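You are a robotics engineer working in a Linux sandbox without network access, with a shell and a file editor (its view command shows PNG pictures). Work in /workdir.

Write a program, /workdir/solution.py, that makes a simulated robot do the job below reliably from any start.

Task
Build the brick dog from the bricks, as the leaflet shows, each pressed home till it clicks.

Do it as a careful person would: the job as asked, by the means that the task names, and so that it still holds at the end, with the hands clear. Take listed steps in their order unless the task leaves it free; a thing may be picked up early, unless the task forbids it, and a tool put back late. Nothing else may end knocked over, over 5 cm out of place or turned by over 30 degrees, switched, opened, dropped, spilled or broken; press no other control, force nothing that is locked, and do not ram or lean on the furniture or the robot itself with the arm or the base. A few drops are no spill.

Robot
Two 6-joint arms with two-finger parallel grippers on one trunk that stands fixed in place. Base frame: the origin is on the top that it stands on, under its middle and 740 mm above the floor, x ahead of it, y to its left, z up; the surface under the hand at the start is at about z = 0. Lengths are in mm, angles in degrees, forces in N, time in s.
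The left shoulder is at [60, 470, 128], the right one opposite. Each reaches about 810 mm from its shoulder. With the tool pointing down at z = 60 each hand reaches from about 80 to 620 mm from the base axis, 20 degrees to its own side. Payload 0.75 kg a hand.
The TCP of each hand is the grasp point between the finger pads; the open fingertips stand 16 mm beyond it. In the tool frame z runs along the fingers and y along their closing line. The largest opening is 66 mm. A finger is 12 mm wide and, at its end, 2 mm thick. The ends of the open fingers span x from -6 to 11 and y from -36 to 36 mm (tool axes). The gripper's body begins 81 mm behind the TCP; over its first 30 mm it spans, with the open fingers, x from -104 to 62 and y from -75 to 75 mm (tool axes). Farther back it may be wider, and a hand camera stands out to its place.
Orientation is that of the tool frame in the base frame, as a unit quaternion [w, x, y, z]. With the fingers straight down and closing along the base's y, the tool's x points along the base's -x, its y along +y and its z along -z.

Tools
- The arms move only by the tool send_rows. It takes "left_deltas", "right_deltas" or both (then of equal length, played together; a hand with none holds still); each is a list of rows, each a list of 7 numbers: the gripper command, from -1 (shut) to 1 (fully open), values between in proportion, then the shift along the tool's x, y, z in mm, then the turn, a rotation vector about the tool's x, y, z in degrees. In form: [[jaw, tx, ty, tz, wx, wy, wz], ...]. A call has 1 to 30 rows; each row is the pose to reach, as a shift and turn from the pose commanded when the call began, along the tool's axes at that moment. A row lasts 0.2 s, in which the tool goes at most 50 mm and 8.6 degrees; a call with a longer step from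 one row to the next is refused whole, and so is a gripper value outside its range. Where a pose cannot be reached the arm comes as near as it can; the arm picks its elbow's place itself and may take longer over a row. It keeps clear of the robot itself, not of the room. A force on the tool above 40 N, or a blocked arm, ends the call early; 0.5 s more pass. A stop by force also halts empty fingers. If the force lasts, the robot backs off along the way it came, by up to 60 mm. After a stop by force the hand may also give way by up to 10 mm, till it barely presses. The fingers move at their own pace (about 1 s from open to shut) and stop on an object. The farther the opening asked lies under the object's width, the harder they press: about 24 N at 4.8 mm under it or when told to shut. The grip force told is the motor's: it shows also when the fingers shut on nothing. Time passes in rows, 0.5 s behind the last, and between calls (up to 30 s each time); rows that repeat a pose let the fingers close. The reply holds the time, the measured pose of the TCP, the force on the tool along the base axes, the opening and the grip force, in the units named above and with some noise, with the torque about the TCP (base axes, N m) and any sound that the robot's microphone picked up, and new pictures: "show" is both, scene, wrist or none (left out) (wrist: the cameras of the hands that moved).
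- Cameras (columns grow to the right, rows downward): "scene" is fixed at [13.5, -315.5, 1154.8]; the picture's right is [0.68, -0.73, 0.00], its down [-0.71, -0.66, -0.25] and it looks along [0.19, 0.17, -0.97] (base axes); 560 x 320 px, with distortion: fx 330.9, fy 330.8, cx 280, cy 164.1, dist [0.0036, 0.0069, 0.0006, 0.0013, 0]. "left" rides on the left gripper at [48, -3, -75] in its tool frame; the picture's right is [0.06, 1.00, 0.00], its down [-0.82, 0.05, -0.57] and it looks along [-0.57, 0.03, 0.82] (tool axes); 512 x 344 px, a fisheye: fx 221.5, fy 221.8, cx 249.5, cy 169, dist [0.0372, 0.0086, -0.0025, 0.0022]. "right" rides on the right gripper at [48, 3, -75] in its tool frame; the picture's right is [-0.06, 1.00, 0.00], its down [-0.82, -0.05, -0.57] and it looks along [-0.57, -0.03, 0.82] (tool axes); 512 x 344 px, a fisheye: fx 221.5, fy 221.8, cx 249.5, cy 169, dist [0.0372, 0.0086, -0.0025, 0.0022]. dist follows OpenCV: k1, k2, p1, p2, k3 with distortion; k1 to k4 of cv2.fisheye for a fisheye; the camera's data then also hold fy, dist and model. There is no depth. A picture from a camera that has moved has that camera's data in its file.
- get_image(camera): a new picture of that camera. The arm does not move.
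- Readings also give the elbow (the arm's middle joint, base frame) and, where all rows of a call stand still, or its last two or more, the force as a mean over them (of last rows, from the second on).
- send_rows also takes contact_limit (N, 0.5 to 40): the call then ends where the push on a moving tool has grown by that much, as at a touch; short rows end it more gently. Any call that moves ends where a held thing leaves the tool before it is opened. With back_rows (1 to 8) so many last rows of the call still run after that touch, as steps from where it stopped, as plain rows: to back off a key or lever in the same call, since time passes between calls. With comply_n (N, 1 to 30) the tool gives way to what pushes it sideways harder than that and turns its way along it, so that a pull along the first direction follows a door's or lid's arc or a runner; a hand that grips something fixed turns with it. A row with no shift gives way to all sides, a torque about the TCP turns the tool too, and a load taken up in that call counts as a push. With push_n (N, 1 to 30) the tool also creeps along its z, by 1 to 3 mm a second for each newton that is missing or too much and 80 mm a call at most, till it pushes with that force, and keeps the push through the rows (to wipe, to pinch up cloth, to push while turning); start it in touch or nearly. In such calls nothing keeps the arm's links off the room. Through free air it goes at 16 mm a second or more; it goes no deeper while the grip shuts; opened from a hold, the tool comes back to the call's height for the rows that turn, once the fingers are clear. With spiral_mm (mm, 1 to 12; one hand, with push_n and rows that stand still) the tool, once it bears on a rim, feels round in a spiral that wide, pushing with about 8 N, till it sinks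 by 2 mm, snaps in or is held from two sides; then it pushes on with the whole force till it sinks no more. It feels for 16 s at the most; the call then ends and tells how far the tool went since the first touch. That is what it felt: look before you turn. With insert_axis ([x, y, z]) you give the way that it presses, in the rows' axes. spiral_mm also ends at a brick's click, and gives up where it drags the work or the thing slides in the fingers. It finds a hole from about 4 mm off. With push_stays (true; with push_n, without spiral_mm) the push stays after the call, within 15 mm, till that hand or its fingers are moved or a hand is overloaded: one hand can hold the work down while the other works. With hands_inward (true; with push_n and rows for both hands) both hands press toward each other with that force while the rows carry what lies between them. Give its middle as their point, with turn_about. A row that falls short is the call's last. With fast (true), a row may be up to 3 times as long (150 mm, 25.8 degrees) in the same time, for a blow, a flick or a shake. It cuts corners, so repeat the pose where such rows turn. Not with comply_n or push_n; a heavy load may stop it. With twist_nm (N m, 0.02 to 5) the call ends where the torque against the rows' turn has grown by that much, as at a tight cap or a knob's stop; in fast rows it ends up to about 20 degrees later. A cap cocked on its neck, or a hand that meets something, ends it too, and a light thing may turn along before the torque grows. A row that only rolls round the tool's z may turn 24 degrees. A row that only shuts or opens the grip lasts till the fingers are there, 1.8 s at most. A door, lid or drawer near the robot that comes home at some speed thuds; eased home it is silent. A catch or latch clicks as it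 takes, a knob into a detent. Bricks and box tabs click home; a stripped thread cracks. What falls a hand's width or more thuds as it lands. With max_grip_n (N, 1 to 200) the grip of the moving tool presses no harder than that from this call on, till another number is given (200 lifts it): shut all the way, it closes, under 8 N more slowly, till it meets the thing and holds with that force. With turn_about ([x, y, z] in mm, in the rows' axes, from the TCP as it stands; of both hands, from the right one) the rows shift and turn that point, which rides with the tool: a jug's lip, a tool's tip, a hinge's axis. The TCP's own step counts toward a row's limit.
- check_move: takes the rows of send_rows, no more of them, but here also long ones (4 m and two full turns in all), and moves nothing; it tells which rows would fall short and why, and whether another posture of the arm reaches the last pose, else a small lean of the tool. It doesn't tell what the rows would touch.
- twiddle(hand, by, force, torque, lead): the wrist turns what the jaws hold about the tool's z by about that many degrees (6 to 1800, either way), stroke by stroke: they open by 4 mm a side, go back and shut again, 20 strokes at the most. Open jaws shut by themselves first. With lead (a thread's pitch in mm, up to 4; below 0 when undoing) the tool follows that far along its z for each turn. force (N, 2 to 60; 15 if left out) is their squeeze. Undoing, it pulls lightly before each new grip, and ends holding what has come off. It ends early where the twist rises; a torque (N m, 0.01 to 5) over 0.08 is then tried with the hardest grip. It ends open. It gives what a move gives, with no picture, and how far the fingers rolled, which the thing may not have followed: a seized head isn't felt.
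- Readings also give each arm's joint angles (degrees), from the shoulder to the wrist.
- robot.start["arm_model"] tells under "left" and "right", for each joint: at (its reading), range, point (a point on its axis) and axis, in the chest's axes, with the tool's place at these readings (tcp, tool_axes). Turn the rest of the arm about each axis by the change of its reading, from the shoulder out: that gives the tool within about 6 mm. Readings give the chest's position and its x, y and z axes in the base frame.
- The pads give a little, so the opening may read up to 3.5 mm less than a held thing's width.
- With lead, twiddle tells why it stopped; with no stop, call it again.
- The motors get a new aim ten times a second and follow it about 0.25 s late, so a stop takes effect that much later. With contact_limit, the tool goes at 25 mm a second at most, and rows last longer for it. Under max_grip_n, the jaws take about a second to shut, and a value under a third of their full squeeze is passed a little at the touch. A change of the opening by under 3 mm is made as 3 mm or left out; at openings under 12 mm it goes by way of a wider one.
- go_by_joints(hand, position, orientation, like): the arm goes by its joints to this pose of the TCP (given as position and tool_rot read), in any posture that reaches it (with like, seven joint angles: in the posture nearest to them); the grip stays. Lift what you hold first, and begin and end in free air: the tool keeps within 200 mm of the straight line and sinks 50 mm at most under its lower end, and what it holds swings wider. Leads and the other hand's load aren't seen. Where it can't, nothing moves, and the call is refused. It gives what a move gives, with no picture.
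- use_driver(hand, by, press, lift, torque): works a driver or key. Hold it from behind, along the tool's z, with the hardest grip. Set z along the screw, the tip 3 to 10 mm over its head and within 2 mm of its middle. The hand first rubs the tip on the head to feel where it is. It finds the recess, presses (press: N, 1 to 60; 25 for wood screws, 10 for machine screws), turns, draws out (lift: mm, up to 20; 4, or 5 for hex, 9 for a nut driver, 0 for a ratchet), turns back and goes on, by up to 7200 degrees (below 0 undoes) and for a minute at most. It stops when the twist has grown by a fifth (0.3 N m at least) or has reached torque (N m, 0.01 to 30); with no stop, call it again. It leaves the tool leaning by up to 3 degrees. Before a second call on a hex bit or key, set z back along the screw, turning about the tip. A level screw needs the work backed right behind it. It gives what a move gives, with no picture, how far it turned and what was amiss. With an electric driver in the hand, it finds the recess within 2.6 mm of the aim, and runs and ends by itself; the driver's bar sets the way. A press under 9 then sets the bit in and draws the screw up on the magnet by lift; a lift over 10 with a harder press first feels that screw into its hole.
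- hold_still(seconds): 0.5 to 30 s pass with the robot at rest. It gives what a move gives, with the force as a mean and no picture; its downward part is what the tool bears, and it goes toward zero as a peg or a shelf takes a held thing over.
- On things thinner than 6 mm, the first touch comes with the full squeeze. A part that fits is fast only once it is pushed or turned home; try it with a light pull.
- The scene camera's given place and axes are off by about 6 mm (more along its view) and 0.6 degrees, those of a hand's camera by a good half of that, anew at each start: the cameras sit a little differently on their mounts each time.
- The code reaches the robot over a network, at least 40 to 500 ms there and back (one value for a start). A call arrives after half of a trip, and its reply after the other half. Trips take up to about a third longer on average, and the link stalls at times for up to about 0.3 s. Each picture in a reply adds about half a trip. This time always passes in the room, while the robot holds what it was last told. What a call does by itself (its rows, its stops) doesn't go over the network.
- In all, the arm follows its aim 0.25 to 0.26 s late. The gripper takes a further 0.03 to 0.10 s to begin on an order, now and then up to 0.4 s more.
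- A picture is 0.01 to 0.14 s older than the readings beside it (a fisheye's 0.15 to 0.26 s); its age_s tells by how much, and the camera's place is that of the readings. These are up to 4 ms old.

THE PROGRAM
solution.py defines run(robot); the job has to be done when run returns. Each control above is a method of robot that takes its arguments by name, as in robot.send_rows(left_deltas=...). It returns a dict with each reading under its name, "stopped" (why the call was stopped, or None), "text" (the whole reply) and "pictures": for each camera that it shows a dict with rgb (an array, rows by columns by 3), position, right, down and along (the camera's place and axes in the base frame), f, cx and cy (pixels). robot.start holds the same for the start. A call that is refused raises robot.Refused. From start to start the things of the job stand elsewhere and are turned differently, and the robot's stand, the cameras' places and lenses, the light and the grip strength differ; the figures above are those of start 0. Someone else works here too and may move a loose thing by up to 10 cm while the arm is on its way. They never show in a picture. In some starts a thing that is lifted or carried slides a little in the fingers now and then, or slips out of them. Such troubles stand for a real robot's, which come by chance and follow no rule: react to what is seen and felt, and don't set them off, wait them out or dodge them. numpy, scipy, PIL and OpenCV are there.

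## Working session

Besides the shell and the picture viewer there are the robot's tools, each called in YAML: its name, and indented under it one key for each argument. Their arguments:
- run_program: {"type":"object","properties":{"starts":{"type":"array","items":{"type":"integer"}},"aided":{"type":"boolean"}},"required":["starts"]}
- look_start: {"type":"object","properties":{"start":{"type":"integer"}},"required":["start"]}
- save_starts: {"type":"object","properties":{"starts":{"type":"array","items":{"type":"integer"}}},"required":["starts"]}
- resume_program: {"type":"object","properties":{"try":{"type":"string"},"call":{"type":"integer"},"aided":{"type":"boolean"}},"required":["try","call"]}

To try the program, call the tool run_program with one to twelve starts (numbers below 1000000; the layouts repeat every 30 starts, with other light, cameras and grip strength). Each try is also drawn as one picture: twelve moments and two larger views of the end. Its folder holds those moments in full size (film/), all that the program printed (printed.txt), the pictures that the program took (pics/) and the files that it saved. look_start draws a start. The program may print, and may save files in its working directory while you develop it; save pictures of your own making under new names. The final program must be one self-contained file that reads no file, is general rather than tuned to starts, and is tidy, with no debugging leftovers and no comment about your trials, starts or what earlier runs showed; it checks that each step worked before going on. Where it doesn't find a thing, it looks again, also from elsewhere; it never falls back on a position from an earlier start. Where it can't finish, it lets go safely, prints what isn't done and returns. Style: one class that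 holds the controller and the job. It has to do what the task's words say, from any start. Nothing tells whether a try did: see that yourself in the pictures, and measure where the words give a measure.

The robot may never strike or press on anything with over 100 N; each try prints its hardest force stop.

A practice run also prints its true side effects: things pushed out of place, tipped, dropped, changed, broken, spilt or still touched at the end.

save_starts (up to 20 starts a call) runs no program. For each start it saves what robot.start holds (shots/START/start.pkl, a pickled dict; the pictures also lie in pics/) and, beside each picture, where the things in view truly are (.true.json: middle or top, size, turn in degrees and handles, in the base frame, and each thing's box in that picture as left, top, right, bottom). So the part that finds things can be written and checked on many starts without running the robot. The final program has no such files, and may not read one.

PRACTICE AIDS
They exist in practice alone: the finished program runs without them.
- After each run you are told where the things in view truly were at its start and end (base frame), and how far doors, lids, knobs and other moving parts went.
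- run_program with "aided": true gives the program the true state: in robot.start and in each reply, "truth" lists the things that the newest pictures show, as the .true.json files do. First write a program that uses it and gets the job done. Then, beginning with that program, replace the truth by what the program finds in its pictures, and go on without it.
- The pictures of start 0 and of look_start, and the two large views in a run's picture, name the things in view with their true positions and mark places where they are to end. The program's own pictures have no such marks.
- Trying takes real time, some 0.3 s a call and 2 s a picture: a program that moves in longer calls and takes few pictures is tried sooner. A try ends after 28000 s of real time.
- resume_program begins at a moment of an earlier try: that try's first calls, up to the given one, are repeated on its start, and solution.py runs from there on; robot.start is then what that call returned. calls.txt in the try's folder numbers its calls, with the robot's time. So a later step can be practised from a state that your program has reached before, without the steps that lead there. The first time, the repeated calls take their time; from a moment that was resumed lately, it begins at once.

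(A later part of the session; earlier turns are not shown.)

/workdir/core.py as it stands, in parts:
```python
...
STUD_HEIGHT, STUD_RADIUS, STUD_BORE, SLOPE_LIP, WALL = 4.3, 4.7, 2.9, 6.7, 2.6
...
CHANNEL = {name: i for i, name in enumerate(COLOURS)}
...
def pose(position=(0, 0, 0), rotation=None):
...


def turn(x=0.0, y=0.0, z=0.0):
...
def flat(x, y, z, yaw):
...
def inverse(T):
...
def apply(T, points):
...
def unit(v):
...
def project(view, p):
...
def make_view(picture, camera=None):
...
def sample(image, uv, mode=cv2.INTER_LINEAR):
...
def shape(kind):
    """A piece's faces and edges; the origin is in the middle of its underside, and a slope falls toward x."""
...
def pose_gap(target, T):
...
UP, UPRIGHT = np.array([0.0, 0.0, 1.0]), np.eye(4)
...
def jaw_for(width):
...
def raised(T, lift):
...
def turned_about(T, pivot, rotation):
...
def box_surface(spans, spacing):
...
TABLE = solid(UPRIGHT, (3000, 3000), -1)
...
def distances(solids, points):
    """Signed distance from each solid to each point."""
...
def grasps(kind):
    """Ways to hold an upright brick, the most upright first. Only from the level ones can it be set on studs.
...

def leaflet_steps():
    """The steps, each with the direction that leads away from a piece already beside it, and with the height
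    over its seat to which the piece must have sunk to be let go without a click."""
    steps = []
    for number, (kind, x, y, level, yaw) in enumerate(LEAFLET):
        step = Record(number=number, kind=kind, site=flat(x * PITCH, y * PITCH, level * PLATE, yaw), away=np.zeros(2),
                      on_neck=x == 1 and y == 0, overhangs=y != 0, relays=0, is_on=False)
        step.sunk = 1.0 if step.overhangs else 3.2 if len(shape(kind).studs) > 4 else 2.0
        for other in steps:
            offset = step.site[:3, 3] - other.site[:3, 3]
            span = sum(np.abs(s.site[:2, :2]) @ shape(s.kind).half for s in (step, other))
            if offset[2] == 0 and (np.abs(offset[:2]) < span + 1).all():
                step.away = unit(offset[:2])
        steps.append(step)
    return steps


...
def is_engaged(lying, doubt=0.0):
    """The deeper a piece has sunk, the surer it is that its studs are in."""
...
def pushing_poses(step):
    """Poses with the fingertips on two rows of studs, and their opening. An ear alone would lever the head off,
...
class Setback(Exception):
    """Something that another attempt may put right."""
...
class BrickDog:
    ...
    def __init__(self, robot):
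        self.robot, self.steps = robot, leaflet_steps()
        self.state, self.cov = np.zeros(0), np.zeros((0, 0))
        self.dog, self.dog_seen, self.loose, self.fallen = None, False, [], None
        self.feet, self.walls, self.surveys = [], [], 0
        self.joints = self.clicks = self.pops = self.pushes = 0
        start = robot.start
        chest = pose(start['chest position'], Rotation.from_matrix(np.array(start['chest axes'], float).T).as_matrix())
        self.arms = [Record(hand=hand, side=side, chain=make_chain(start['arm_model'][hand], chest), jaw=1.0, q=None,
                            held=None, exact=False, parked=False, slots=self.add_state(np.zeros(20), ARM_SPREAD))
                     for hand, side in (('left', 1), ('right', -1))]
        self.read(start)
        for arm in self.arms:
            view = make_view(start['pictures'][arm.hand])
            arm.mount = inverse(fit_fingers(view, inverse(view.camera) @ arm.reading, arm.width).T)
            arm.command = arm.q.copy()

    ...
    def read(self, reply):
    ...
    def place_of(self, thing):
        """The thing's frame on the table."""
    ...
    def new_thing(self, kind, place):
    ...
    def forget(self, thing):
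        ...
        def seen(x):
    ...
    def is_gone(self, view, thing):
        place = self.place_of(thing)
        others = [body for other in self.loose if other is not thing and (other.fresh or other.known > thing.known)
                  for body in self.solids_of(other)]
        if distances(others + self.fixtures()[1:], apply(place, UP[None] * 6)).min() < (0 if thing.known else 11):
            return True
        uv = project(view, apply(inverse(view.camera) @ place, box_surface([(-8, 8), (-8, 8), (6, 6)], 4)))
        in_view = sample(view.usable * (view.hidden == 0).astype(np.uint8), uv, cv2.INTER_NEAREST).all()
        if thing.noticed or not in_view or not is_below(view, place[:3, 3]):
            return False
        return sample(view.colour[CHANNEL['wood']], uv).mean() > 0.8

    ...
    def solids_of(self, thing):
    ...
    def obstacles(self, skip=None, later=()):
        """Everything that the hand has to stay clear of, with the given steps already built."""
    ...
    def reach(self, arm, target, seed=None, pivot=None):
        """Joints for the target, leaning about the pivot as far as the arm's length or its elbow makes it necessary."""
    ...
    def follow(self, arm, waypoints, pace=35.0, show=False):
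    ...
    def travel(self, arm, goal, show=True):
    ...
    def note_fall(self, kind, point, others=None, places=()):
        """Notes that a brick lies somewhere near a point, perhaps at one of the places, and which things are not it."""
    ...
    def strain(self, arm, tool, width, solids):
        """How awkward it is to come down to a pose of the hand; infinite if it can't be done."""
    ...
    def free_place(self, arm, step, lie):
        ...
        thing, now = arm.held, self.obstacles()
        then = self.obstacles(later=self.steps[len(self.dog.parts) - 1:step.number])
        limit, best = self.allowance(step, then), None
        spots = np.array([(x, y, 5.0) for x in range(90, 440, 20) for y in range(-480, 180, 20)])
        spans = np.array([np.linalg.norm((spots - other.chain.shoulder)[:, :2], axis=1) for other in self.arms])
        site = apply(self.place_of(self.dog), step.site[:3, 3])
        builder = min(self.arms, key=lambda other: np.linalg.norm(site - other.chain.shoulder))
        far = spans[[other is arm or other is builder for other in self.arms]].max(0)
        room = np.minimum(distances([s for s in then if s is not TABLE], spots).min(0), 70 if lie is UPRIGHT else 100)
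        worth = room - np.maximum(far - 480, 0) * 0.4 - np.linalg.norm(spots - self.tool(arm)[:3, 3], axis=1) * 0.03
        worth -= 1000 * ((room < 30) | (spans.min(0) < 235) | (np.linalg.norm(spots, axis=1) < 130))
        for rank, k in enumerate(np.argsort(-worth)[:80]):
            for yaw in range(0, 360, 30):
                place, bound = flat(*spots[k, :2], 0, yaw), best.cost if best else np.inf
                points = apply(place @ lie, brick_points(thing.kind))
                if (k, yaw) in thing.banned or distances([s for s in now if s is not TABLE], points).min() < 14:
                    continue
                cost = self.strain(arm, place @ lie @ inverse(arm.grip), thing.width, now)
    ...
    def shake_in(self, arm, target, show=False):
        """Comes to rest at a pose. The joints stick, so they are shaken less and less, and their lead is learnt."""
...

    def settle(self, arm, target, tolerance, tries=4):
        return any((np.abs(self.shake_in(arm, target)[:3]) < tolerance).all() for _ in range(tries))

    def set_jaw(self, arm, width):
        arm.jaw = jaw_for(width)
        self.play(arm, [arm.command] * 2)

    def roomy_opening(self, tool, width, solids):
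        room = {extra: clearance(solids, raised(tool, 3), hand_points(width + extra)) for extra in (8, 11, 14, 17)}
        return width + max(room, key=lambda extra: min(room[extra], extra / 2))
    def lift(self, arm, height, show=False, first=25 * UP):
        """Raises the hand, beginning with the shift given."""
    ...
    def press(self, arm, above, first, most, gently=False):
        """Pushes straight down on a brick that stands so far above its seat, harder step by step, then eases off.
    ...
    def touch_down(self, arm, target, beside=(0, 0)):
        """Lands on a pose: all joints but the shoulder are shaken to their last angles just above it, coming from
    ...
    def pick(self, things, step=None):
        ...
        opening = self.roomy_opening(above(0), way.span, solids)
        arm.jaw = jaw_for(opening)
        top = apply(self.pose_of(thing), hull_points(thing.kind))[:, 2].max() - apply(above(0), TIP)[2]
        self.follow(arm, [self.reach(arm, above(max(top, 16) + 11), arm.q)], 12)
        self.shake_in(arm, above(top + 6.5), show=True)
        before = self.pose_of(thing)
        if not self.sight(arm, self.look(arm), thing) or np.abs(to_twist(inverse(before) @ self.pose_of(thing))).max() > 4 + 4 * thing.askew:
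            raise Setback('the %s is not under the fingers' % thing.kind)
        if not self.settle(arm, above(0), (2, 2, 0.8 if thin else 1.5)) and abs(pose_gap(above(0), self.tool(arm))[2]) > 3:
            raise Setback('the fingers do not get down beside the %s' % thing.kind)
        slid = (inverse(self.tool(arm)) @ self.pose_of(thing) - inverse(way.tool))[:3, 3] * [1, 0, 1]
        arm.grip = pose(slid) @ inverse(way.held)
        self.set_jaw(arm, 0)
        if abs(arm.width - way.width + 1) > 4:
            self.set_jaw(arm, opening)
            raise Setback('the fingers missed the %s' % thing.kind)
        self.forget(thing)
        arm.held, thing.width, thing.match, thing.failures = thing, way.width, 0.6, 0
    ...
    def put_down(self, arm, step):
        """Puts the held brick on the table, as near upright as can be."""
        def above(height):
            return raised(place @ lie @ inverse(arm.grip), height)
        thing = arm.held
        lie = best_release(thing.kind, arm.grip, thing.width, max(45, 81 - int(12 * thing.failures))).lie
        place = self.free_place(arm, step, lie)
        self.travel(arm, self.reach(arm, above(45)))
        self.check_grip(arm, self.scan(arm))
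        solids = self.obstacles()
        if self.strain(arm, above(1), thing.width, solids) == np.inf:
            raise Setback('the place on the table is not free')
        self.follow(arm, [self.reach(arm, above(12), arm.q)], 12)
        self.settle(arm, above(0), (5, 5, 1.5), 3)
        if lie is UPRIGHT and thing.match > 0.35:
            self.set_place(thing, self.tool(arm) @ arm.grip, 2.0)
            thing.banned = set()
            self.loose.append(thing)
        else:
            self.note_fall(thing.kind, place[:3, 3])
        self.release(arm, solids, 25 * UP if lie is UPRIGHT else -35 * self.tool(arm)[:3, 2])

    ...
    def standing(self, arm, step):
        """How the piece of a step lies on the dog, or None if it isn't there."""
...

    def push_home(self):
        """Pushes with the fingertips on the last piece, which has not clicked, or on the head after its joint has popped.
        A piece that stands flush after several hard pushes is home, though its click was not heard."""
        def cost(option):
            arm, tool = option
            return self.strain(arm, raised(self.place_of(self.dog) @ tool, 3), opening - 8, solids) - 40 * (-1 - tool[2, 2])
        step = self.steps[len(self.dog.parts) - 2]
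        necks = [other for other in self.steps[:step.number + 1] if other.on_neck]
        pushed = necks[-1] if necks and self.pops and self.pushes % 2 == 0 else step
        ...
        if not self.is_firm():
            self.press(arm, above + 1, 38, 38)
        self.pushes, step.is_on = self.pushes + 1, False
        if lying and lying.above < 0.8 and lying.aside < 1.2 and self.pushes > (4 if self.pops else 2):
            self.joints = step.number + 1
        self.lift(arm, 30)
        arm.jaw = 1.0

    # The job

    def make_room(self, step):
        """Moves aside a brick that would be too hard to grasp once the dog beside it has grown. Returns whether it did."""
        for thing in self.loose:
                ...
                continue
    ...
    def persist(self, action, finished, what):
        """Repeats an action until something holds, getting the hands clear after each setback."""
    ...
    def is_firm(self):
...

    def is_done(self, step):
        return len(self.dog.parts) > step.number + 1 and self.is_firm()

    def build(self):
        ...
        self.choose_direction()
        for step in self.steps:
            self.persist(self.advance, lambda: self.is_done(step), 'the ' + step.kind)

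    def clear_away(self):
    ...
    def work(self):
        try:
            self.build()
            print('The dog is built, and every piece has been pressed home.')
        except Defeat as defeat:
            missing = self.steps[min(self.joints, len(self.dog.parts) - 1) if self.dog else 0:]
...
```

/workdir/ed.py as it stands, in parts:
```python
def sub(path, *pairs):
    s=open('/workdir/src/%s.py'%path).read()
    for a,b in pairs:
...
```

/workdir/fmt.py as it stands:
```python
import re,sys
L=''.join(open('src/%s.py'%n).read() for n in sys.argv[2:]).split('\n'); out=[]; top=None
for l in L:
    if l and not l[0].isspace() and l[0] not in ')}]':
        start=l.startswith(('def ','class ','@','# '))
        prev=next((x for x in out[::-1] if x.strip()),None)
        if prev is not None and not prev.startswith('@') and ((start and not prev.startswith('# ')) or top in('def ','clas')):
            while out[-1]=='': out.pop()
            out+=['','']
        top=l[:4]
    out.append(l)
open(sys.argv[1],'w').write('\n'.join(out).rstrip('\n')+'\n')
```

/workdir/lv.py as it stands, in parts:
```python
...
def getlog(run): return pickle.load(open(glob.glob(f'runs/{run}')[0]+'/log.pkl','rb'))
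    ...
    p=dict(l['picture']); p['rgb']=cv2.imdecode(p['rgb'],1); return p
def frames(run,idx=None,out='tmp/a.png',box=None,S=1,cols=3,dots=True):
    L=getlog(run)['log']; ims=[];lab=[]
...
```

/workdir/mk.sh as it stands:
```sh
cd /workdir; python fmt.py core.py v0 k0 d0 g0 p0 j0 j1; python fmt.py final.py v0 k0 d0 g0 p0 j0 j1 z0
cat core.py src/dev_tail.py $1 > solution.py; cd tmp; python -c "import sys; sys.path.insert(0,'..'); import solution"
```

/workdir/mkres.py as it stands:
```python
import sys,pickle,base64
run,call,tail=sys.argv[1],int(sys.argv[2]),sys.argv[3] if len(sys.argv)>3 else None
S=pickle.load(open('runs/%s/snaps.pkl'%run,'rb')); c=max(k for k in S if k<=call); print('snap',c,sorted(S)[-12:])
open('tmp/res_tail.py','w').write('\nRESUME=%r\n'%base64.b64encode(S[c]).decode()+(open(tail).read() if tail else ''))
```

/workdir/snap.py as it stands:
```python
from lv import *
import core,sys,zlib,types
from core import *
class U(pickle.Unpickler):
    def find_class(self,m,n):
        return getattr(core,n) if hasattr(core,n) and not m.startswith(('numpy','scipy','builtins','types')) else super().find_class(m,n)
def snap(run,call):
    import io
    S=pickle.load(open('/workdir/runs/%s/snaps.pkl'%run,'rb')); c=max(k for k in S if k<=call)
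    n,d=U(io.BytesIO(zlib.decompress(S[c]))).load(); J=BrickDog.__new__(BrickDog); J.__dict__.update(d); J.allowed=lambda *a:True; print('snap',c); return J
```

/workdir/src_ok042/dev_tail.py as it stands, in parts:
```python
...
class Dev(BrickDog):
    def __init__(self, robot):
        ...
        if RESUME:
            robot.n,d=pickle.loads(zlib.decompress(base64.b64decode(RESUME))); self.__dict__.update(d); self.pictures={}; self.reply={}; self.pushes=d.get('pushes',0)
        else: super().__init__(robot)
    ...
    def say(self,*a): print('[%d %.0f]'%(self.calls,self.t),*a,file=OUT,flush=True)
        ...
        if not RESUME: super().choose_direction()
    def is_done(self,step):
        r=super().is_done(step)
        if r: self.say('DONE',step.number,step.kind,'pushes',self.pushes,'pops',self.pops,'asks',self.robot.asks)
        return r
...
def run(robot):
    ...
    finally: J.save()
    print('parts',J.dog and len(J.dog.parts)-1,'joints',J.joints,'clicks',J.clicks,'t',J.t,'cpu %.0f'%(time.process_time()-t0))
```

```bash
cd /workdir; export OMP_NUM_THREADS=1 OPENBLAS_NUM_THREADS=1; cat ed.py; cat > tmp/e10.py <<'E'
import sys; sys.path.insert(0,'/workdir')
from ed import sub
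sub('p0',('''        for other in steps:
            offset = step.site[:3, 3] - other.site[:3, 3]
            span = sum(np.abs(s.site[:2, :2]) @ shape(s.kind).half for s in (step, other))
            if offset[2] == 0 and (np.abs(offset[:2]) < span + 1).all():
                step.away = unit(offset[:2])
''','''        for other in steps:
            offset = step.site[:3, 3] - other.site[:3, 3]
            if offset[2] == 0 and overlap(step, other) > -1:
                step.away = unit(offset[:2])
'''),('''def leaflet_steps():''','''def overlap(step, other):
    """How far the pieces of two steps overlap when seen from above; zero where they just touch."""
    span = sum(np.abs(s.site[:2, :2]) @ shape(s.kind).half for s in (step, other))
    return (span - np.abs(step.site - other.site)[:2, 3]).min()

def tops_of(steps):
    """The steps whose pieces have no other over them: the head first, then the latest."""
    tops = [step for k, step in enumerate(steps) if all(overlap(step, later) < 1 for later in steps[k + 1:])]
    return sorted(tops[::-1], key=lambda step: not step.on_neck)

def leaflet_steps():'''))
s=open('/workdir/src/j1.py').read()
a,b=s.index('    def push_home(self):'),s.index('    # The job')
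s=s[:a]+'''    def plan_push(self, step):
        """The easiest way to put the fingertips on a piece of the dog."""
        (tools, opening), solids, plans = pushing_poses(step), self.obstacles(), []
        for arm, tool in product(self.arms, tools):
            cost = self.strain(arm, raised(self.place_of(self.dog) @ tool, 3), opening - 8, solids) + 40 * (1 + tool[2, 2])
            plans.append(Record(step=step, arm=arm, tool=tool, opening=opening, cost=cost))
        return min(plans, key=lambda plan: plan.cost)

    def strike_off(self, step, lying):
        """Notes that a piece has come off the dog, and makes its step the next one."""
        last = self.place_of(self.dog) @ step.site @ (lying.gap if lying else pose(STUD_HEIGHT * UP))
        self.note_fall(step.kind, last[:3, 3], places=[last])
        del self.dog.parts[step.number + 1]
        self.steps.insert(len(self.dog.parts) - 1, self.steps.pop(step.number))
        for number, other in enumerate(self.steps):
            other.number = number
        self.pushes = 0

    def push_home(self):
        """Pushes with the fingertips on the last piece, which has not clicked. A pop doesn't tell which joint has
        opened, so after one it pushes on each piece that has no other over it in turn."""
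        built = self.steps[:len(self.dog.parts) - 1]
        plans = [self.plan_push(step) for step in (tops_of(built) if self.pops else built[-1:])]
        plans = [plan for plan in plans if plan.cost < np.inf] or plans
        plan, rounds = plans[self.pushes % len(plans)], self.pushes // len(plans)
        arm, step = plan.arm, plan.step
        self.travel(arm, self.reach(arm, raised(self.place_of(self.dog) @ plan.tool, 30)))
        lying = self.standing(arm, step)
        engaged = lying and (is_engaged(lying, 5) if self.pops else is_engaged(lying, 1 - rounds / 2) and lying.aside < 2)
        if not engaged and not step.is_on and (rounds or step is built[-1]):
            self.strike_off(step, lying)
            raise Setback('the %s has come off again' % step.kind)
        arm.jaw = jaw_for(plan.opening)
        target, above = self.dog.seen @ plan.tool, max(lying.above, 0) if lying else 1.0
        self.follow(arm, [self.reach(arm, raised(target, 15), arm.q)], 5)
        self.touch_down(arm, raised(target, above))
        if not self.is_firm():
            self.press(arm, above + 1, 38, 38)
        self.pushes, step.is_on = self.pushes + 1, False
        self.lift(arm, 30)
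        arm.jaw = 1.0
        if rounds > 1 and not self.is_firm() and lying and lying.above < 0.8 and lying.aside < 1.2:
            self.joints = len(built)
            self.unheard.append(built[-1].kind)

'''+s[b:]
open('/workdir/src/j1.py','w').write(s)
sub('j1',('''    def is_done(self, step):
        return len(self.dog.parts) > step.number + 1 and self.is_firm()
''','''    def is_done(self, number):
        return len(self.dog.parts) > number + 1 and self.is_firm()
'''),('''        for step in self.steps:
            self.persist(self.advance, lambda: self.is_done(step), 'the ' + step.kind)
''','''        for number in range(len(self.steps)):
            self.persist(self.advance, lambda: self.is_done(number), 'the ' + self.steps[number].kind)
'''),('''            print('The dog is built, and every piece has been pressed home.')
''','''            if self.unheard:
                print('The dog is built, but a click is missing since the %s was set.' % ' and the '.join(self.unheard))
            else:
                print('The dog is built, and every piece has clicked home.')
'''),('''    def settle(self, arm, target, tolerance, tries=4):
        return any((np.abs(self.shake_in(arm, target)[:3]) < tolerance).all() for _ in range(tries))
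''','''    def settle(self, arm, target, tolerance, tries=4):
        """Comes down to a pose. Returns False if the hand stays above it, as it does with something underneath."""
        for count in range(tries):
            near = (np.abs(self.shake_in(arm, target)[:3]) < tolerance).all()
            height = (self.tool(arm) - target)[2, 3]
            if near or (count and height > 5):
                break
        return height < 3
'''),('''        if not self.settle(arm, above(0), (2, 2, 0.8 if thin else 1.5)) and abs(pose_gap(above(0), self.tool(arm))[2]) > 3:
''','''        if not self.settle(arm, above(0), (2, 2, 0.8 if thin else 1.5)):
'''),('''        self.settle(arm, above(0), (5, 5, 1.5), 3)
''','''        if not self.settle(arm, above(0), (5, 5, 1.5), 3) and lie is UPRIGHT:
            self.lift(arm, 40)
            self.loose.append(self.new_thing(thing.kind, place))
            raise Setback('something lies under the %s' % thing.kind)
'''),('''        room = np.minimum(distances([s for s in then if s is not TABLE], spots).min(0), 70 if lie is UPRIGHT else 100)
''','''        glimpsed = [body for other in self.loose if other.detail == 0 for body in self.solids_of(other)]
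        room = np.minimum(distances([s for s in then + glimpsed if s is not TABLE], spots).min(0), 70 if lie is UPRIGHT else 100)
'''))
sub('j0',('''self.feet, self.walls, self.surveys = [], [], 0''','''self.feet, self.walls, self.surveys, self.unheard = [], [], 0, []'''),
('''box_surface([(-8, 8), (-8, 8), (6, 6)], 4)''','''box_surface([(-8, 8), (-8, 8), (6, shape(thing.kind).height)], 4)'''))
sub('dev_tail',('''    def is_done(self,step):
        r=super().is_done(step)
        if r: self.say('DONE',step.number,step.kind,''','''    def is_done(self,number):
        r=super().is_done(number)
        if r: self.say('DONE',number,self.steps[number].kind,'''),
("self.pushes=d.get('pushes',0)","self.pushes=d.get('pushes',0); self.unheard=d.get('unheard',[])"),
("'clicks',J.clicks,","'clicks',J.clicks,'unheard',J.unheard,"))
E
python tmp/e10.py && sh mk.sh && python -c "
from core import *
S=leaflet_steps()
for n in range(1,19): print(n-1,[s.number for s in tops_of(S[:n])],S[n-1].away)
"; grep -h "settle False" runs/04[123]*/dev.txt | cut -c1-130 | head -60
```

```text
def sub(path, *pairs):
    s=open('/workdir/src/%s.py'%path).read()
    for a,b in pairs:
        assert s.count(a)==1,(path,a,s.count(a))
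        s=s.replace(a,b)
    open('/workdir/src/%s.py'%path,'w').write(s)
0 [0] [0. 0.]
1 [1, 0] [0. 0.]
2 [2, 1, 0] [0. 0.]
3 [3, 2, 1] [0. 0.]
4 [4, 3, 2] [0. 0.]
5 [5, 2] [0. 0.]
6 [6, 2] [0. 0.]
7 [7, 6, 2] [-1.  0.]
8 [8, 7, 6, 2] [-1.  0.]
9 [9, 8, 7, 2] [0. 0.]
10 [10, 9, 7, 2] [0. 0.]
11 [11, 10, 7, 2] [0. 0.]
12 [12, 11, 7, 2] [0. 0.]
13 [13, 12, 7, 2] [0. 0.]
14 [13, 14, 12, 7, 2] [1. 0.]
15 [15, 14, 12, 7, 2] [0. 0.]
16 [15, 16, 14, 12, 7, 2] [ 0. -1.]
17 [15, 17, 16, 14, 12, 7, 2] [0. 1.]
[660 985]   settle False 4 [-0.04  0.6   1.64  0.29 -0.01 -0.2 ] [-0.8, -4.3, -1.4] [0.2, -0.02, 0.02] [-0.07 -1.1  -0.41  0.07 -0
[715 1866]   settle False 3 [-0.66  0.91 -1.84  0.31  0.18  0.09] [-0.1, 0.2, 3.8] [-0.14, -0.08, 0.0] [ 0.09 -0.28 -0.07  0.26  0
[347 879]   settle False 4 [-0.74  1.25 -1.05  0.22  0.33 -0.18] [0.2, 0.0, 15.3] [0.36, 0.38, 0.09] [-0.11  0.42 -0.12 -0.01 -0.6
[526 1347]   settle False 4 [-0.24 -0.1  -1.82 -0.04  0.17 -0.45] [-5.6, -1.0, 27.2] [0.77, 0.48, 0.17] [-0.13  0.41  0.33  0.25 -
[482 1181]   settle False 4 [ 0.18  0.89 -0.88  0.07  0.02  0.3 ] [0.1, -1.9, 8.9] [0.18, 0.18, -0.01] [-0.15 -0.58  0.13  0.07 -0
[217 554]   settle False 3 [ 0.04  1.8  -3.35  0.52  0.03 -0.13] [0.0, -6.9, 12.9] [0.46, 0.25, 0.0] [ 0.01 -0.05  0.17 -0.13 -0.0
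[269 683]   settle False 3 [ 1.03  1.64 -1.83  0.37 -0.12  0.34] [-0.8, 0.4, 7.0] [0.17, 0.09, -0.05] [-0.21 -0.29  0.   -0.25 -0.
[388 982]   settle False 3 [ 0.51  0.32 -1.97  0.3  -0.09 -0.03] [0.4, -6.0, 9.2] [0.19, 0.18, 0.03] [-0.   -0.22 -0.06 -0.13 -0.1
[356 768]   settle False 4 [-2.75  0.56 -7.83  0.01  1.07 -0.24] [-14.4, -2.7, 18.6] [-0.29, -0.32, -0.31] [ 0.36  1.04  0.13 -0.1
[227 425]   settle False 3 [ 0.67  0.94 -1.79  0.33  0.15  0.09] [-1.4, 6.7, 5.4] [-0.27, 0.06, -0.04] [-0.15 -0.13 -0.3  -0.09 -0
[355 682]   settle False 3 [-0.26  0.25 -1.67  0.12  0.04 -0.26] [0.9, -0.9, 8.9] [0.35, 0.19, -0.04] [ 0.06 -0.14 -0.29 -0.02 -0.
[635 1312]   settle False 4 [ 0.23  0.63 -1.07  0.37  0.05  0.44] [-7.7, 7.2, 23.1] [-0.48, 0.06, -0.21] [ 0.58  0.66 -0.25  0.37 
[700 1474]   settle False 4 [ 0.2   0.9   2.77  0.26 -0.11  0.1 ] [1.2, 3.9, -1.4] [-0.17, 0.21, -0.05] [ 0.04 -0.94 -1.32 -0.07  
[166 360]   settle False 3 [ 0.96  1.15 -2.78  0.38  0.08  0.13] [-0.3, -0.6, 9.5] [0.25, 0.33, 0.1] [-0.22  0.01 -0.18 -0.09 -0.1
[387 766]   settle False 4 [-0.45 -0.1  -1.04  0.19  0.15 -0.16] [1.8, -0.3, 3.5] [-0.12, 0.0, 0.07] [-0.17 -0.43 -0.12  0.17 -0.0
[244 547]   settle False 3 [ 0.3   0.93 -2.06  0.28 -0.05 -0.08] [0.5, -3.5, 9.7] [0.52, 0.08, -0.07] [-0.07 -0.17 -0.09 -0.06 -0.
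[320 707]   settle False 3 [ 0.51  1.23 -2.31  0.43  0.06 -0.03] [-2.1, 4.9, 5.8] [-0.36, -0.15, -0.02] [-0.14 -0.1  -0.12 -0.1   
[376 831]   settle False 3 [-0.66  0.89 -2.57  0.32  0.08 -0.24] [-2.1, 6.8, 6.8] [-0.35, -0.03, 0.06] [ 0.14 -0.04 -0.13 -0.05 -0
[535 1131]   settle False 3 [-0.34  0.49 -1.55  0.08 -0.    0.01] [-0.9, 7.8, 6.6] [-0.02, 0.0, -0.06] [ 0.1  -0.12 -0.33  0.04 -0
[610 1269]   settle False 4 [-0.44  0.4   2.19  0.09  0.02  0.1 ] [3.7, 4.8, -0.6] [-0.08, 0.04, 0.01] [-0.01 -1.14 -0.43  0.11 -0
[513 1199]   settle False 4 [-0.74 -0.28 -1.38 -0.08  0.25 -0.31] [-5.8, -0.3, 5.2] [-0.03, -0.35, -0.01] [-0.18 -0.11 -0.05 -0.01
[347 790]   settle False 4 [-0.86 -0.11 -1.3  -0.15  0.27  0.1 ] [9.5, -0.2, 9.1] [-0.15, 0.48, 0.11] [-0.1  -0.34 -0.1  -0.15 -0.
[563 1225]   settle False 4 [-0.37 -2.12 -2.21 -0.48  0.18  0.04] [-5.4, 0.9, 30.0] [-0.22, 1.03, -0.16] [-0.54  0.6   0.36 -0.62 
[589 1261]   settle False 4 [-0.39 -0.85 -1.7  -0.07  0.21  0.33] [-2.1, -3.2, 30.5] [-0.71, 0.82, 0.01] [-0.07  0.56  0.07 -0.03 
[610 1293]   settle False 4 [-0.74 -0.86 -1.85 -0.22  0.24 -0.33] [-3.7, -3.5, 28.4] [-0.12, 0.26, 0.16] [-0.16  0.77 -0.05  0.05 
[730 1614]   settle False 3 [-1.81  1.57 -2.92  0.41  0.22  0.05] [0.7, -6.1, 13.6] [0.22, -0.04, 0.05] [ 0.37 -0.11  0.33 -0.05 -
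[721 1427]   settle False 4 [ 0.7  -0.46  2.13 -0.1  -0.06 -0.1 ] [1.5, 1.7, 0.3] [0.0, -0.06, 0.06] [ 0.12 -0.91 -0.52  0.01  0.0
[581 823]   settle False 4 [ 0.43  0.83  2.31  0.28 -0.05 -0.01] [-0.3, -1.2, -1.9] [0.13, 0.03, -0.04] [-0.   -1.24 -0.11 -0.01  
[608 883]   settle False 4 [ 1.33  0.35  2.87  0.35 -0.22 -0.04] [-1.2, -0.4, -0.5] [0.0, 0.09, -0.01] [-0.2  -1.32  0.    0.13 -0
[750 1203]   settle False 4 [ 0.19  0.78  3.77  0.27 -0.04  0.07] [10.4, 11.2, 0.2] [-0.14, 0.12, 0.04] [-0.08 -1.98  0.46  0.13 -
[197 429]   settle False 4 [-0.03  2.21  5.75  0.6   0.    0.02] [-0.1, 0.5, -2.5] [0.25, -0.16, -0.02] [-0.15 -1.36 -0.59  0.18  
[282 621]   settle False 4 [-0.54 -1.04 -2.52 -0.08  0.12 -0.06] [-0.3, -0.5, 0.3] [0.06, -0.01, 0.0] [ 0.02 -1.45  0.41  0.29 -0.
[396 881]   settle False 4 [ 0.54  0.65 -1.41  0.19 -0.03 -0.14] [-0.3, 1.5, 5.7] [0.01, -0.08, 0.04] [-0.22 -0.36  0.01 -0.02 -0.
[588 1288]   settle False 4 [ 1.1   0.72 -1.57  0.13 -0.01  0.59] [-1.9, 1.5, 11.6] [0.13, 0.22, -0.15] [-0.36 -0.09 -0.19 -0.21 -
[321 507]   settle False 3 [ -5.58   4.98 -17.32   1.96   1.35  -0.09] [-2.1, 6.6, 34.3] [0.07, -0.11, -0.07] [ 0.34  2.76  1.29  
[540 1050]   settle False 3 [ 0.17  0.99 -2.55  0.34  0.11  0.07] [2.9, -10.3, 12.3] [0.46, 0.29, -0.05] [-0.12 -0.18 -0.05 -0.01 
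[261 588]   settle False 4 [ 0.67 -0.4   1.86  0.02 -0.05  0.11] [7.3, 13.1, 0.3] [-0.23, 0.08, 0.02] [-0.14 -1.1  -0.63 -0.01  0.
[502 1201]   settle False 4 [ 0.29  0.6   5.1   0.19 -0.08 -0.03] [5.4, 10.3, -1.8] [-0.17, 0.19, 0.01] [ 0.12 -1.49 -0.32 -0.09  
[293 663]   settle False 4 [ 1.96  0.22 -0.92  0.13 -0.07  0.53] [-12.7, -0.7, 29.9] [-0.15, -0.19, -0.15] [-0.44  0.73 -0.57 -0.7
[444 1029]   settle False 4 [-0.51  0.43 -1.5   0.04  0.2   0.04] [-0.7, 0.3, 8.8] [0.24, -0.13, -0.02] [ 0.05 -0.06 -0.35  0.19 -
[652 1667]   settle False 4 [-0.99  0.46 -1.63  0.23  0.43 -0.08] [2.3, -1.5, 3.7] [-0.13, -0.07, 0.0] [-0.07 -0.19 -0.32 -0.23  0
[185 405]   settle False 3 [ 0.31  1.05 -1.73  0.17  0.04  0.25] [0.8, -0.3, 8.6] [0.33, 0.26, -0.03] [-0.18 -0.2  -0.27 -0.12 -0.
[443 986]   settle False 3 [ 0.09  0.8  -1.82  0.2   0.1   0.13] [0.9, -3.2, 10.1] [0.44, 0.35, -0.02] [-0.07 -0.25 -0.14 -0.01 -0
[330 879]   settle False 3 [-0.55  1.47 -1.71  0.31  0.25  0.12] [-1.1, 0.9, 5.5] [-0.1, 0.07, 0.01] [-0.08 -0.19 -0.05  0.09 -0.1
[484 1315]   settle False 4 [-0.65  0.22 -1.14  0.09  0.12 -0.03] [2.6, -0.4, 8.9] [-0.03, 0.39, 0.07] [-0.03 -0.39  0.27  0.08 -0
[379 856]   settle False 3 [-0.28  1.37 -1.91  0.24 -0.02  0.25] [-0.5, 6.7, 13.0] [-0.07, 0.24, -0.07] [ 0.02  0.16 -0.08  0.02 -
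```

```bash
cd /workdir; export OMP_NUM_THREADS=1 OPENBLAS_NUM_THREADS=1; cat > tmp/e11.py <<'E'
import sys; sys.path.insert(0,'/workdir')
from ed import sub
sub('j1',('''        """Comes down to a pose. Returns False if the hand stays above it, as it does with something underneath."""''',
'''        """Comes down to a pose, or on to what lies in the way. Returns how high over the pose the hand stays."""'''),
('''            if near or (count and height > 5):
                break
        return height < 3
''','''            if near or (count and (height > 6 or arm.push > 18)):
                break
        return height
'''),('''        if not self.settle(arm, above(0), (2, 2, 0.8 if thin else 1.5)):
''','''        if abs(self.settle(arm, above(0), (2, 2, 0.8 if thin else 1.5))) > 3:
'''),('''        if not self.settle(arm, above(0), (5, 5, 1.5), 3) and lie is UPRIGHT:
''','''        if self.settle(arm, above(0), (5, 5, 1.5), 3) > 6 and lie is UPRIGHT:
'''))
sub('dev_tail',("if not r: self.say('  settle',r,","if abs(r)>1.6 or arm.push>15: self.say('  settle %.1f'%r,"))
E
python tmp/e11.py; sh mk.sh; cat lv.py | head -50; cat > t49.py <<'E'
"""replays is_gone for the logged 'gone' events: old share, new share, and crops"""
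from snap import *
import glob,re
tiles=[]
for f in sorted(glob.glob('runs/04[123]_*/dev.txt')):
    run=f.split('/')[1]
    for l in open(f):
        m=re.match(r'\[(\d+) \d+\]\s+gone (\w+ \w+) \[(.*)\]',l)
        if not m: continue
        call,kind,p=int(m[1]),m[2],[float(x) for x in m[3].split()]
        e=[x for x in getlog(run)['log'] if x['call']==call and x['who'][-1]=='scan'][-1]
        pic=dict(e['picture']); pic['rgb']=cv2.imdecode(pic['rgb'],1); v=make_view(pic,e['camera']); P=flat(p[0],p[1],0,p[2])
        out=[]
        for top in (6,shape(kind).height):
            uv=project(v,apply(inverse(v.camera)@P,box_surface([(-8,8),(-8,8),(6,top)],4))); out.append(sample(v.colour[CHANNEL['wood']],uv).mean())
        c=uv.mean(0).astype(int); im=cv2.copyMakeBorder(pic['rgb'],60,60,60,60,0)[c[1]:c[1]+120,c[0]:c[0]+120]; im=cv2.resize(im[:,:,::-1],(200,200)).copy()
        cv2.circle(im,(100,100),3,(0,0,255),-1); cv2.putText(im,'%s %d'%(run[4:],call),(2,12),0,.42,(0,255,255),1); cv2.putText(im,'%s %.2f %.2f'%(kind,*out),(2,195),0,.42,(0,255,255),1); tiles.append(im)
while len(tiles)%7: tiles.append(tiles[0]*0)
cv2.imwrite('tmp/a.png',np.vstack([np.hstack(tiles[i:i+7]) for i in range(0,len(tiles),7)]))
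E
python t49.py 2>&1 | tail -5
```

```text
from dev import *
import sys,glob
exec(open('src/v0.py').read())
def getlog(run): return pickle.load(open(glob.glob(f'runs/{run}')[0]+'/log.pkl','rb'))
def pic(l):
    p=dict(l['picture']); p['rgb']=cv2.imdecode(p['rgb'],1); return p
def frames(run,idx=None,out='tmp/a.png',box=None,S=1,cols=3,dots=True):
    L=getlog(run)['log']; ims=[];lab=[]
    for i in (idx if idx is not None else range(len(L))):
        l=L[i]; v=Record(rgb=pic(l)['rgb'])
        ims.append(overlay(v,[f[-1][::1 if S>1 else 3] for f in l['fits']] if dots else [],S,box)); lab.append('%d c%d %s'%(i%len(L),l['call'],l['who'][-1][:6]))
    montage(ims,out,cols,labels=lab)
if __name__=='__main__': frames(sys.argv[1],**eval('dict(%s)'%' '.join(sys.argv[2:])))
```

View /workdir/tmp/a.png

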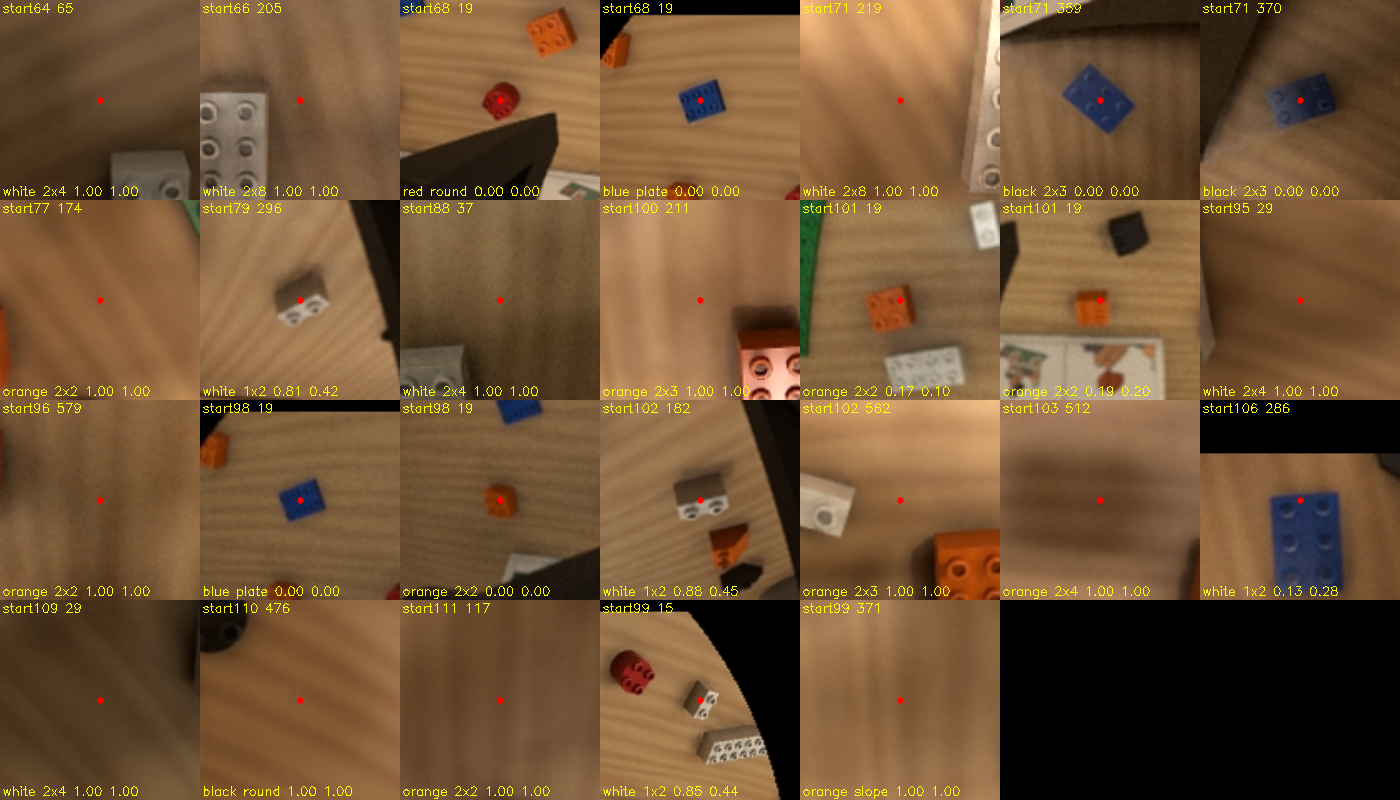

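```bash
cd /workdir; export OMP_NUM_THREADS=1 OPENBLAS_NUM_THREADS=1; timeout 560 python mock.py "(12,3,8,21)" "[1]" 2>&1 | head -20; python mkres.py 043_start102 1140; sh mk.sh tmp/res_tail.py
```

```text
(12, 1) puts 2 asks 265 worst (7.3, 8) cpu 35 
(3, 1) puts 3 asks 150 worst (6.6, 15) cpu 26 
(8, 1) puts 8 asks 20 worst (7.5, 16) cpu 39 
(21, 1) puts 2 asks 12 worst (4.7, 7) cpu 34 
snap 1140 [1015, 1026, 1073, 1082, 1104, 1112, 1140, 1157, 1171, 1189, 1207, 1227]
```

resume_program:
  try: "043_start102"
  call: 1140

```text
start 102: the program ran to its end; ended at 2101 s after 44 calls; force stops 6, the hardest at 42 N; side effects: none; picture: runs/045_start102/film.png
truly, at the start (base frame, mm): green base plate middle [153.0, -120.0, 5.0], turned -11.0 degrees; white two-by-four brick middle [318.0, -230.0, 12.0], turned -164.0 degrees; white two-by-four brick middle [103.0, -251.0, 12.0], turned -27.0 degrees; red round brick middle [428.0, -66.0, 12.0], turned 143.0 degrees; orange two-by-two brick middle [403.0, -269.0, 12.0], turned -18.0 degrees; orange two-by-two brick middle [222.0, -282.0, 12.0], turned 94.0 degrees; white two-by-eight brick middle [300.0, 214.0, 12.0], turned -102.0 degrees; orange two-by-two brick middle [352.0, -110.0, 12.0], turned -96.0 degrees; black two-by-three brick middle [387.0, 211.0, 12.0], turned 106.0 degrees; orange two-by-three brick middle [466.0, 222.0, 12.0], turned 44.0 degrees; orange two-by-two sloped brick middle [198.0, 0.0, 12.0], turned -116.0 degrees; blue two-by-three building plate middle [332.0, -424.0, 5.0], turned -26.0 degrees; white one-by-two brick middle [279.0, -18.0, 12.0], turned -114.0 degrees; white two-by-four brick middle [411.0, -475.0, 12.0], turned 102.0 degrees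; orange two-by-four brick middle [53.0, 170.0, 12.0], turned 14.0 degrees; black round plate middle [116.0, -313.0, 5.0], turned 1.0 degrees
truly, at the end (base frame, mm): green base plate middle [150.0, -132.0, 5.0], turned -10.0 degrees; white two-by-four brick middle [87.0, -121.0, 18.0], turned -100.0 degrees; white two-by-four brick middle [182.0, -138.0, 18.0], turned -100.0 degrees; red round brick middle [229.0, -147.0, 18.0], turned 80.0 degrees; orange two-by-two brick middle [182.0, -138.0, 37.0], turned -10.0 degrees; orange two-by-two brick middle [87.0, -121.0, 76.0], turned -100.0 degrees; white two-by-eight brick middle [135.0, -129.0, 57.0], turned 170.0 degrees; orange two-by-two brick middle [87.0, -121.0, 37.0], turned -100.0 degrees; black two-by-three brick middle [127.0, -128.0, 76.0], turned -10.0 degrees; orange two-by-three brick middle [174.0, -136.0, 76.0], turned 170.0 degrees; orange two-by-two sloped brick middle [87.0, -121.0, 95.0], turned -10.0 degrees; blue two-by-three building plate middle [174.0, -136.0, 89.0], turned -10.0 degrees; white one-by-two brick middle [80.0, -119.0, 114.0], turned 79.0 degrees; white two-by-four brick middle [182.0, -138.0, 101.0], turned 170.0 degrees; orange two-by-four brick middle [166.0, -135.0, 121.0], turned 80.0 degrees; black round plate middle [198.0, -140.0, 114.0], turned -100.0 degrees
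The dog is built, and every piece has clicked home.
parts 18 joints 18 clicks 20 unheard [] t 2101.0 cpu 4
```

```bash
cd /workdir; export OMP_NUM_THREADS=1 OPENBLAS_NUM_THREADS=1; cut -c1-200 runs/045_start102/dev.txt; cat > src/x_pull.py <<'E'
_build=Dev.build
def build(self):
    _build(self)
    step=self.steps[16]; self.say('PULL OFF')
    keep=self.dog.parts[:]; del self.dog.parts[17]; solids=self.obstacles(); self.dog.parts=keep
    opts=[(way.cost+self.strain(arm,self.place_of(self.dog)@step.site@way.tool,way.span,solids),arm,way) for way in grasps(step.kind) if way.level for arm in self.arms]
    c,arm,way=min(opts,key=lambda o:o[0]); self.say(c,arm.hand,way.key)
    self.travel(arm,self.reach(arm,raised(self.place_of(self.dog)@step.site@way.tool,40))); self.standing(arm,step)
    T=self.dog.seen@step.site@way.tool; arm.jaw=jaw_for(way.span+10); self.follow(arm,[self.reach(arm,raised(T,25),arm.q)],5); self.settle(arm,T,(2,2,1.5)); self.set_jaw(arm,0)
    pops=self.pops
    for k in range(1,8):
        if self.pops>pops: break
        self.follow(arm,[self.reach(arm,turned_about(raised(T,2*k),T[:3,3],turn(*(T[:3,0]*(-1)**k*2.0))),arm.q)],5); self.say(k,arm.push,self.tool(arm)[2,3]-T[2,3],self.pops)
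    arm.exact=False
    self.lift(arm,30)
    t=self.new_thing(step.kind,UPRIGHT); t.width,t.match,t.failures,t.known,t.detail=way.width,.6,0,True,1.; arm.held,arm.grip=t,inverse(way.held)
    self.put_down(arm,step); self.forget(t); self.say('OFF',self.joints,self.pops)
    _build(self)
Dev.build=build
E
python mkres.py 043_start102 1140 src/x_pull.py; sh mk.sh tmp/res_tail.py
```

```text
[1143 2029] TOP PRESS 15 standing [-0.14  0.03  1.52 -0.58 -1.37  0.2 ]
[1156 2051]   reply ['stopped in row 1 (right hand): the force on the tool passed its limit at 40 N (the readings are from after the stop); the commanded pose is now the measured one'] ('right', array
[1157 2052]   press 5/-0.0 13/-0.0 14/0.1 28/0.1 29/0.1 37/0.1 2/0.0 -4/-0.1
[1161 2058] TOP PRESS 17 standing [ 0.71 -0.23 -1.17 -0.53 -0.44  0.41]
[1171 2073]   reply ['stopped in row 1 (right hand): the force on the tool passed its limit at 42 N (the readings are from after the stop); the commanded pose is now the measured one'] ('right', array
[1172 2073]   press 10/0.1 19/0.1 23/0.1 26/0.1 33/0.1 0/0.0 -3/-0.3
[1176 2079] TOP PRESS 16 standing [ 0.24  0.28 -0.65  0.39 -0.16 -0.72]
[1182 2095]   reply ['heard: click']
[1183 2097] DONE 0 white 2x4 pushes 3 pops 1 asks 0
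[1183 2097] DONE 1 white 2x4 pushes 3 pops 1 asks 0
[1183 2097] DONE 2 red round pushes 3 pops 1 asks 0
[1183 2097] DONE 3 orange 2x2 pushes 3 pops 1 asks 0
[1183 2097] DONE 4 orange 2x2 pushes 3 pops 1 asks 0
[1183 2097] DONE 5 white 2x8 pushes 3 pops 1 asks 0
[1183 2097] DONE 6 orange 2x3 pushes 3 pops 1 asks 0
[1183 2097] DONE 7 black 2x3 pushes 3 pops 1 asks 0
[1183 2097] DONE 8 orange 2x2 pushes 3 pops 1 asks 0
[1183 2097] DONE 9 blue plate pushes 3 pops 1 asks 0
[1183 2097] DONE 10 orange slope pushes 3 pops 1 asks 0
[1183 2097] DONE 11 white 2x4 pushes 3 pops 1 asks 0
[1183 2097] DONE 12 white 1x2 pushes 3 pops 1 asks 0
[1183 2097] DONE 13 orange 2x4 pushes 3 pops 1 asks 0
[1183 2097] DONE 14 black round pushes 3 pops 1 asks 0
[1183 2097] DONE 15 orange 2x2 pushes 3 pops 1 asks 0
[1183 2097] DONE 16 black slope pushes 3 pops 1 asks 0
[1183 2097] DONE 17 black slope pushes 3 pops 1 asks 0
snap 1140 [1015, 1026, 1073, 1082, 1104, 1112, 1140, 1157, 1171, 1189, 1207, 1227]
```

resume_program:
  try: "043_start102"
  call: 1140

```text
start 102: the program ran to its end; ended at 2423 s after 189 calls; force stops 6, the hardest at 44 N; side effects: none; picture: runs/046_start102/film.png
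truly, at the start (base frame, mm): green base plate middle [153.0, -120.0, 5.0], turned -11.0 degrees; white two-by-four brick middle [318.0, -230.0, 12.0], turned -164.0 degrees; white two-by-four brick middle [103.0, -251.0, 12.0], turned -27.0 degrees; red round brick middle [428.0, -66.0, 12.0], turned 143.0 degrees; orange two-by-two brick middle [403.0, -269.0, 12.0], turned -18.0 degrees; orange two-by-two brick middle [222.0, -282.0, 12.0], turned 94.0 degrees; white two-by-eight brick middle [300.0, 214.0, 12.0], turned -102.0 degrees; orange two-by-two brick middle [352.0, -110.0, 12.0], turned -96.0 degrees; black two-by-three brick middle [387.0, 211.0, 12.0], turned 106.0 degrees; orange two-by-three brick middle [466.0, 222.0, 12.0], turned 44.0 degrees; orange two-by-two sloped brick middle [198.0, 0.0, 12.0], turned -116.0 degrees; blue two-by-three building plate middle [332.0, -424.0, 5.0], turned -26.0 degrees; white one-by-two brick middle [279.0, -18.0, 12.0], turned -114.0 degrees; white two-by-four brick middle [411.0, -475.0, 12.0], turned 102.0 degrees; orange two-by-four brick middle [53.0, 170.0, 12.0], turned 14.0 degrees; black round plate middle [116.0, -313.0, 5.0], turned 1.0 degrees
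truly, at the end (base frame, mm): green base plate middle [153.0, -148.0, 5.0], turned -8.0 degrees; white two-by-four brick middle [90.0, -139.0, 18.0], turned -98.0 degrees; white two-by-four brick middle [185.0, -153.0, 18.0], turned -98.0 degrees; red round brick middle [233.0, -160.0, 18.0], turned 82.0 degrees; orange two-by-two brick middle [185.0, -153.0, 37.0], turned -8.0 degrees; orange two-by-two brick middle [90.0, -139.0, 76.0], turned -98.0 degrees; white two-by-eight brick middle [138.0, -146.0, 57.0], turned 172.0 degrees; orange two-by-two brick middle [90.0, -139.0, 37.0], turned -98.0 degrees; black two-by-three brick middle [130.0, -145.0, 76.0], turned -8.0 degrees; orange two-by-three brick middle [177.0, -152.0, 76.0], turned 172.0 degrees; orange two-by-two sloped brick middle [90.0, -139.0, 95.0], turned -8.0 degrees; blue two-by-three building plate middle [177.0, -152.0, 89.0], turned -8.0 degrees; white one-by-two brick middle [82.0, -138.0, 114.0], turned 82.0 degrees; white two-by-four brick middle [185.0, -153.0, 101.0], turned 172.0 degrees; orange two-by-four brick middle [169.0, -151.0, 121.0], turned 82.0 degrees; black round plate middle [201.0, -155.0, 114.0], turned -98.0 degrees
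The dog is built, and every piece has clicked home.
parts 18 joints 18 clicks 22 unheard [] t 2423.0 cpu 43
```

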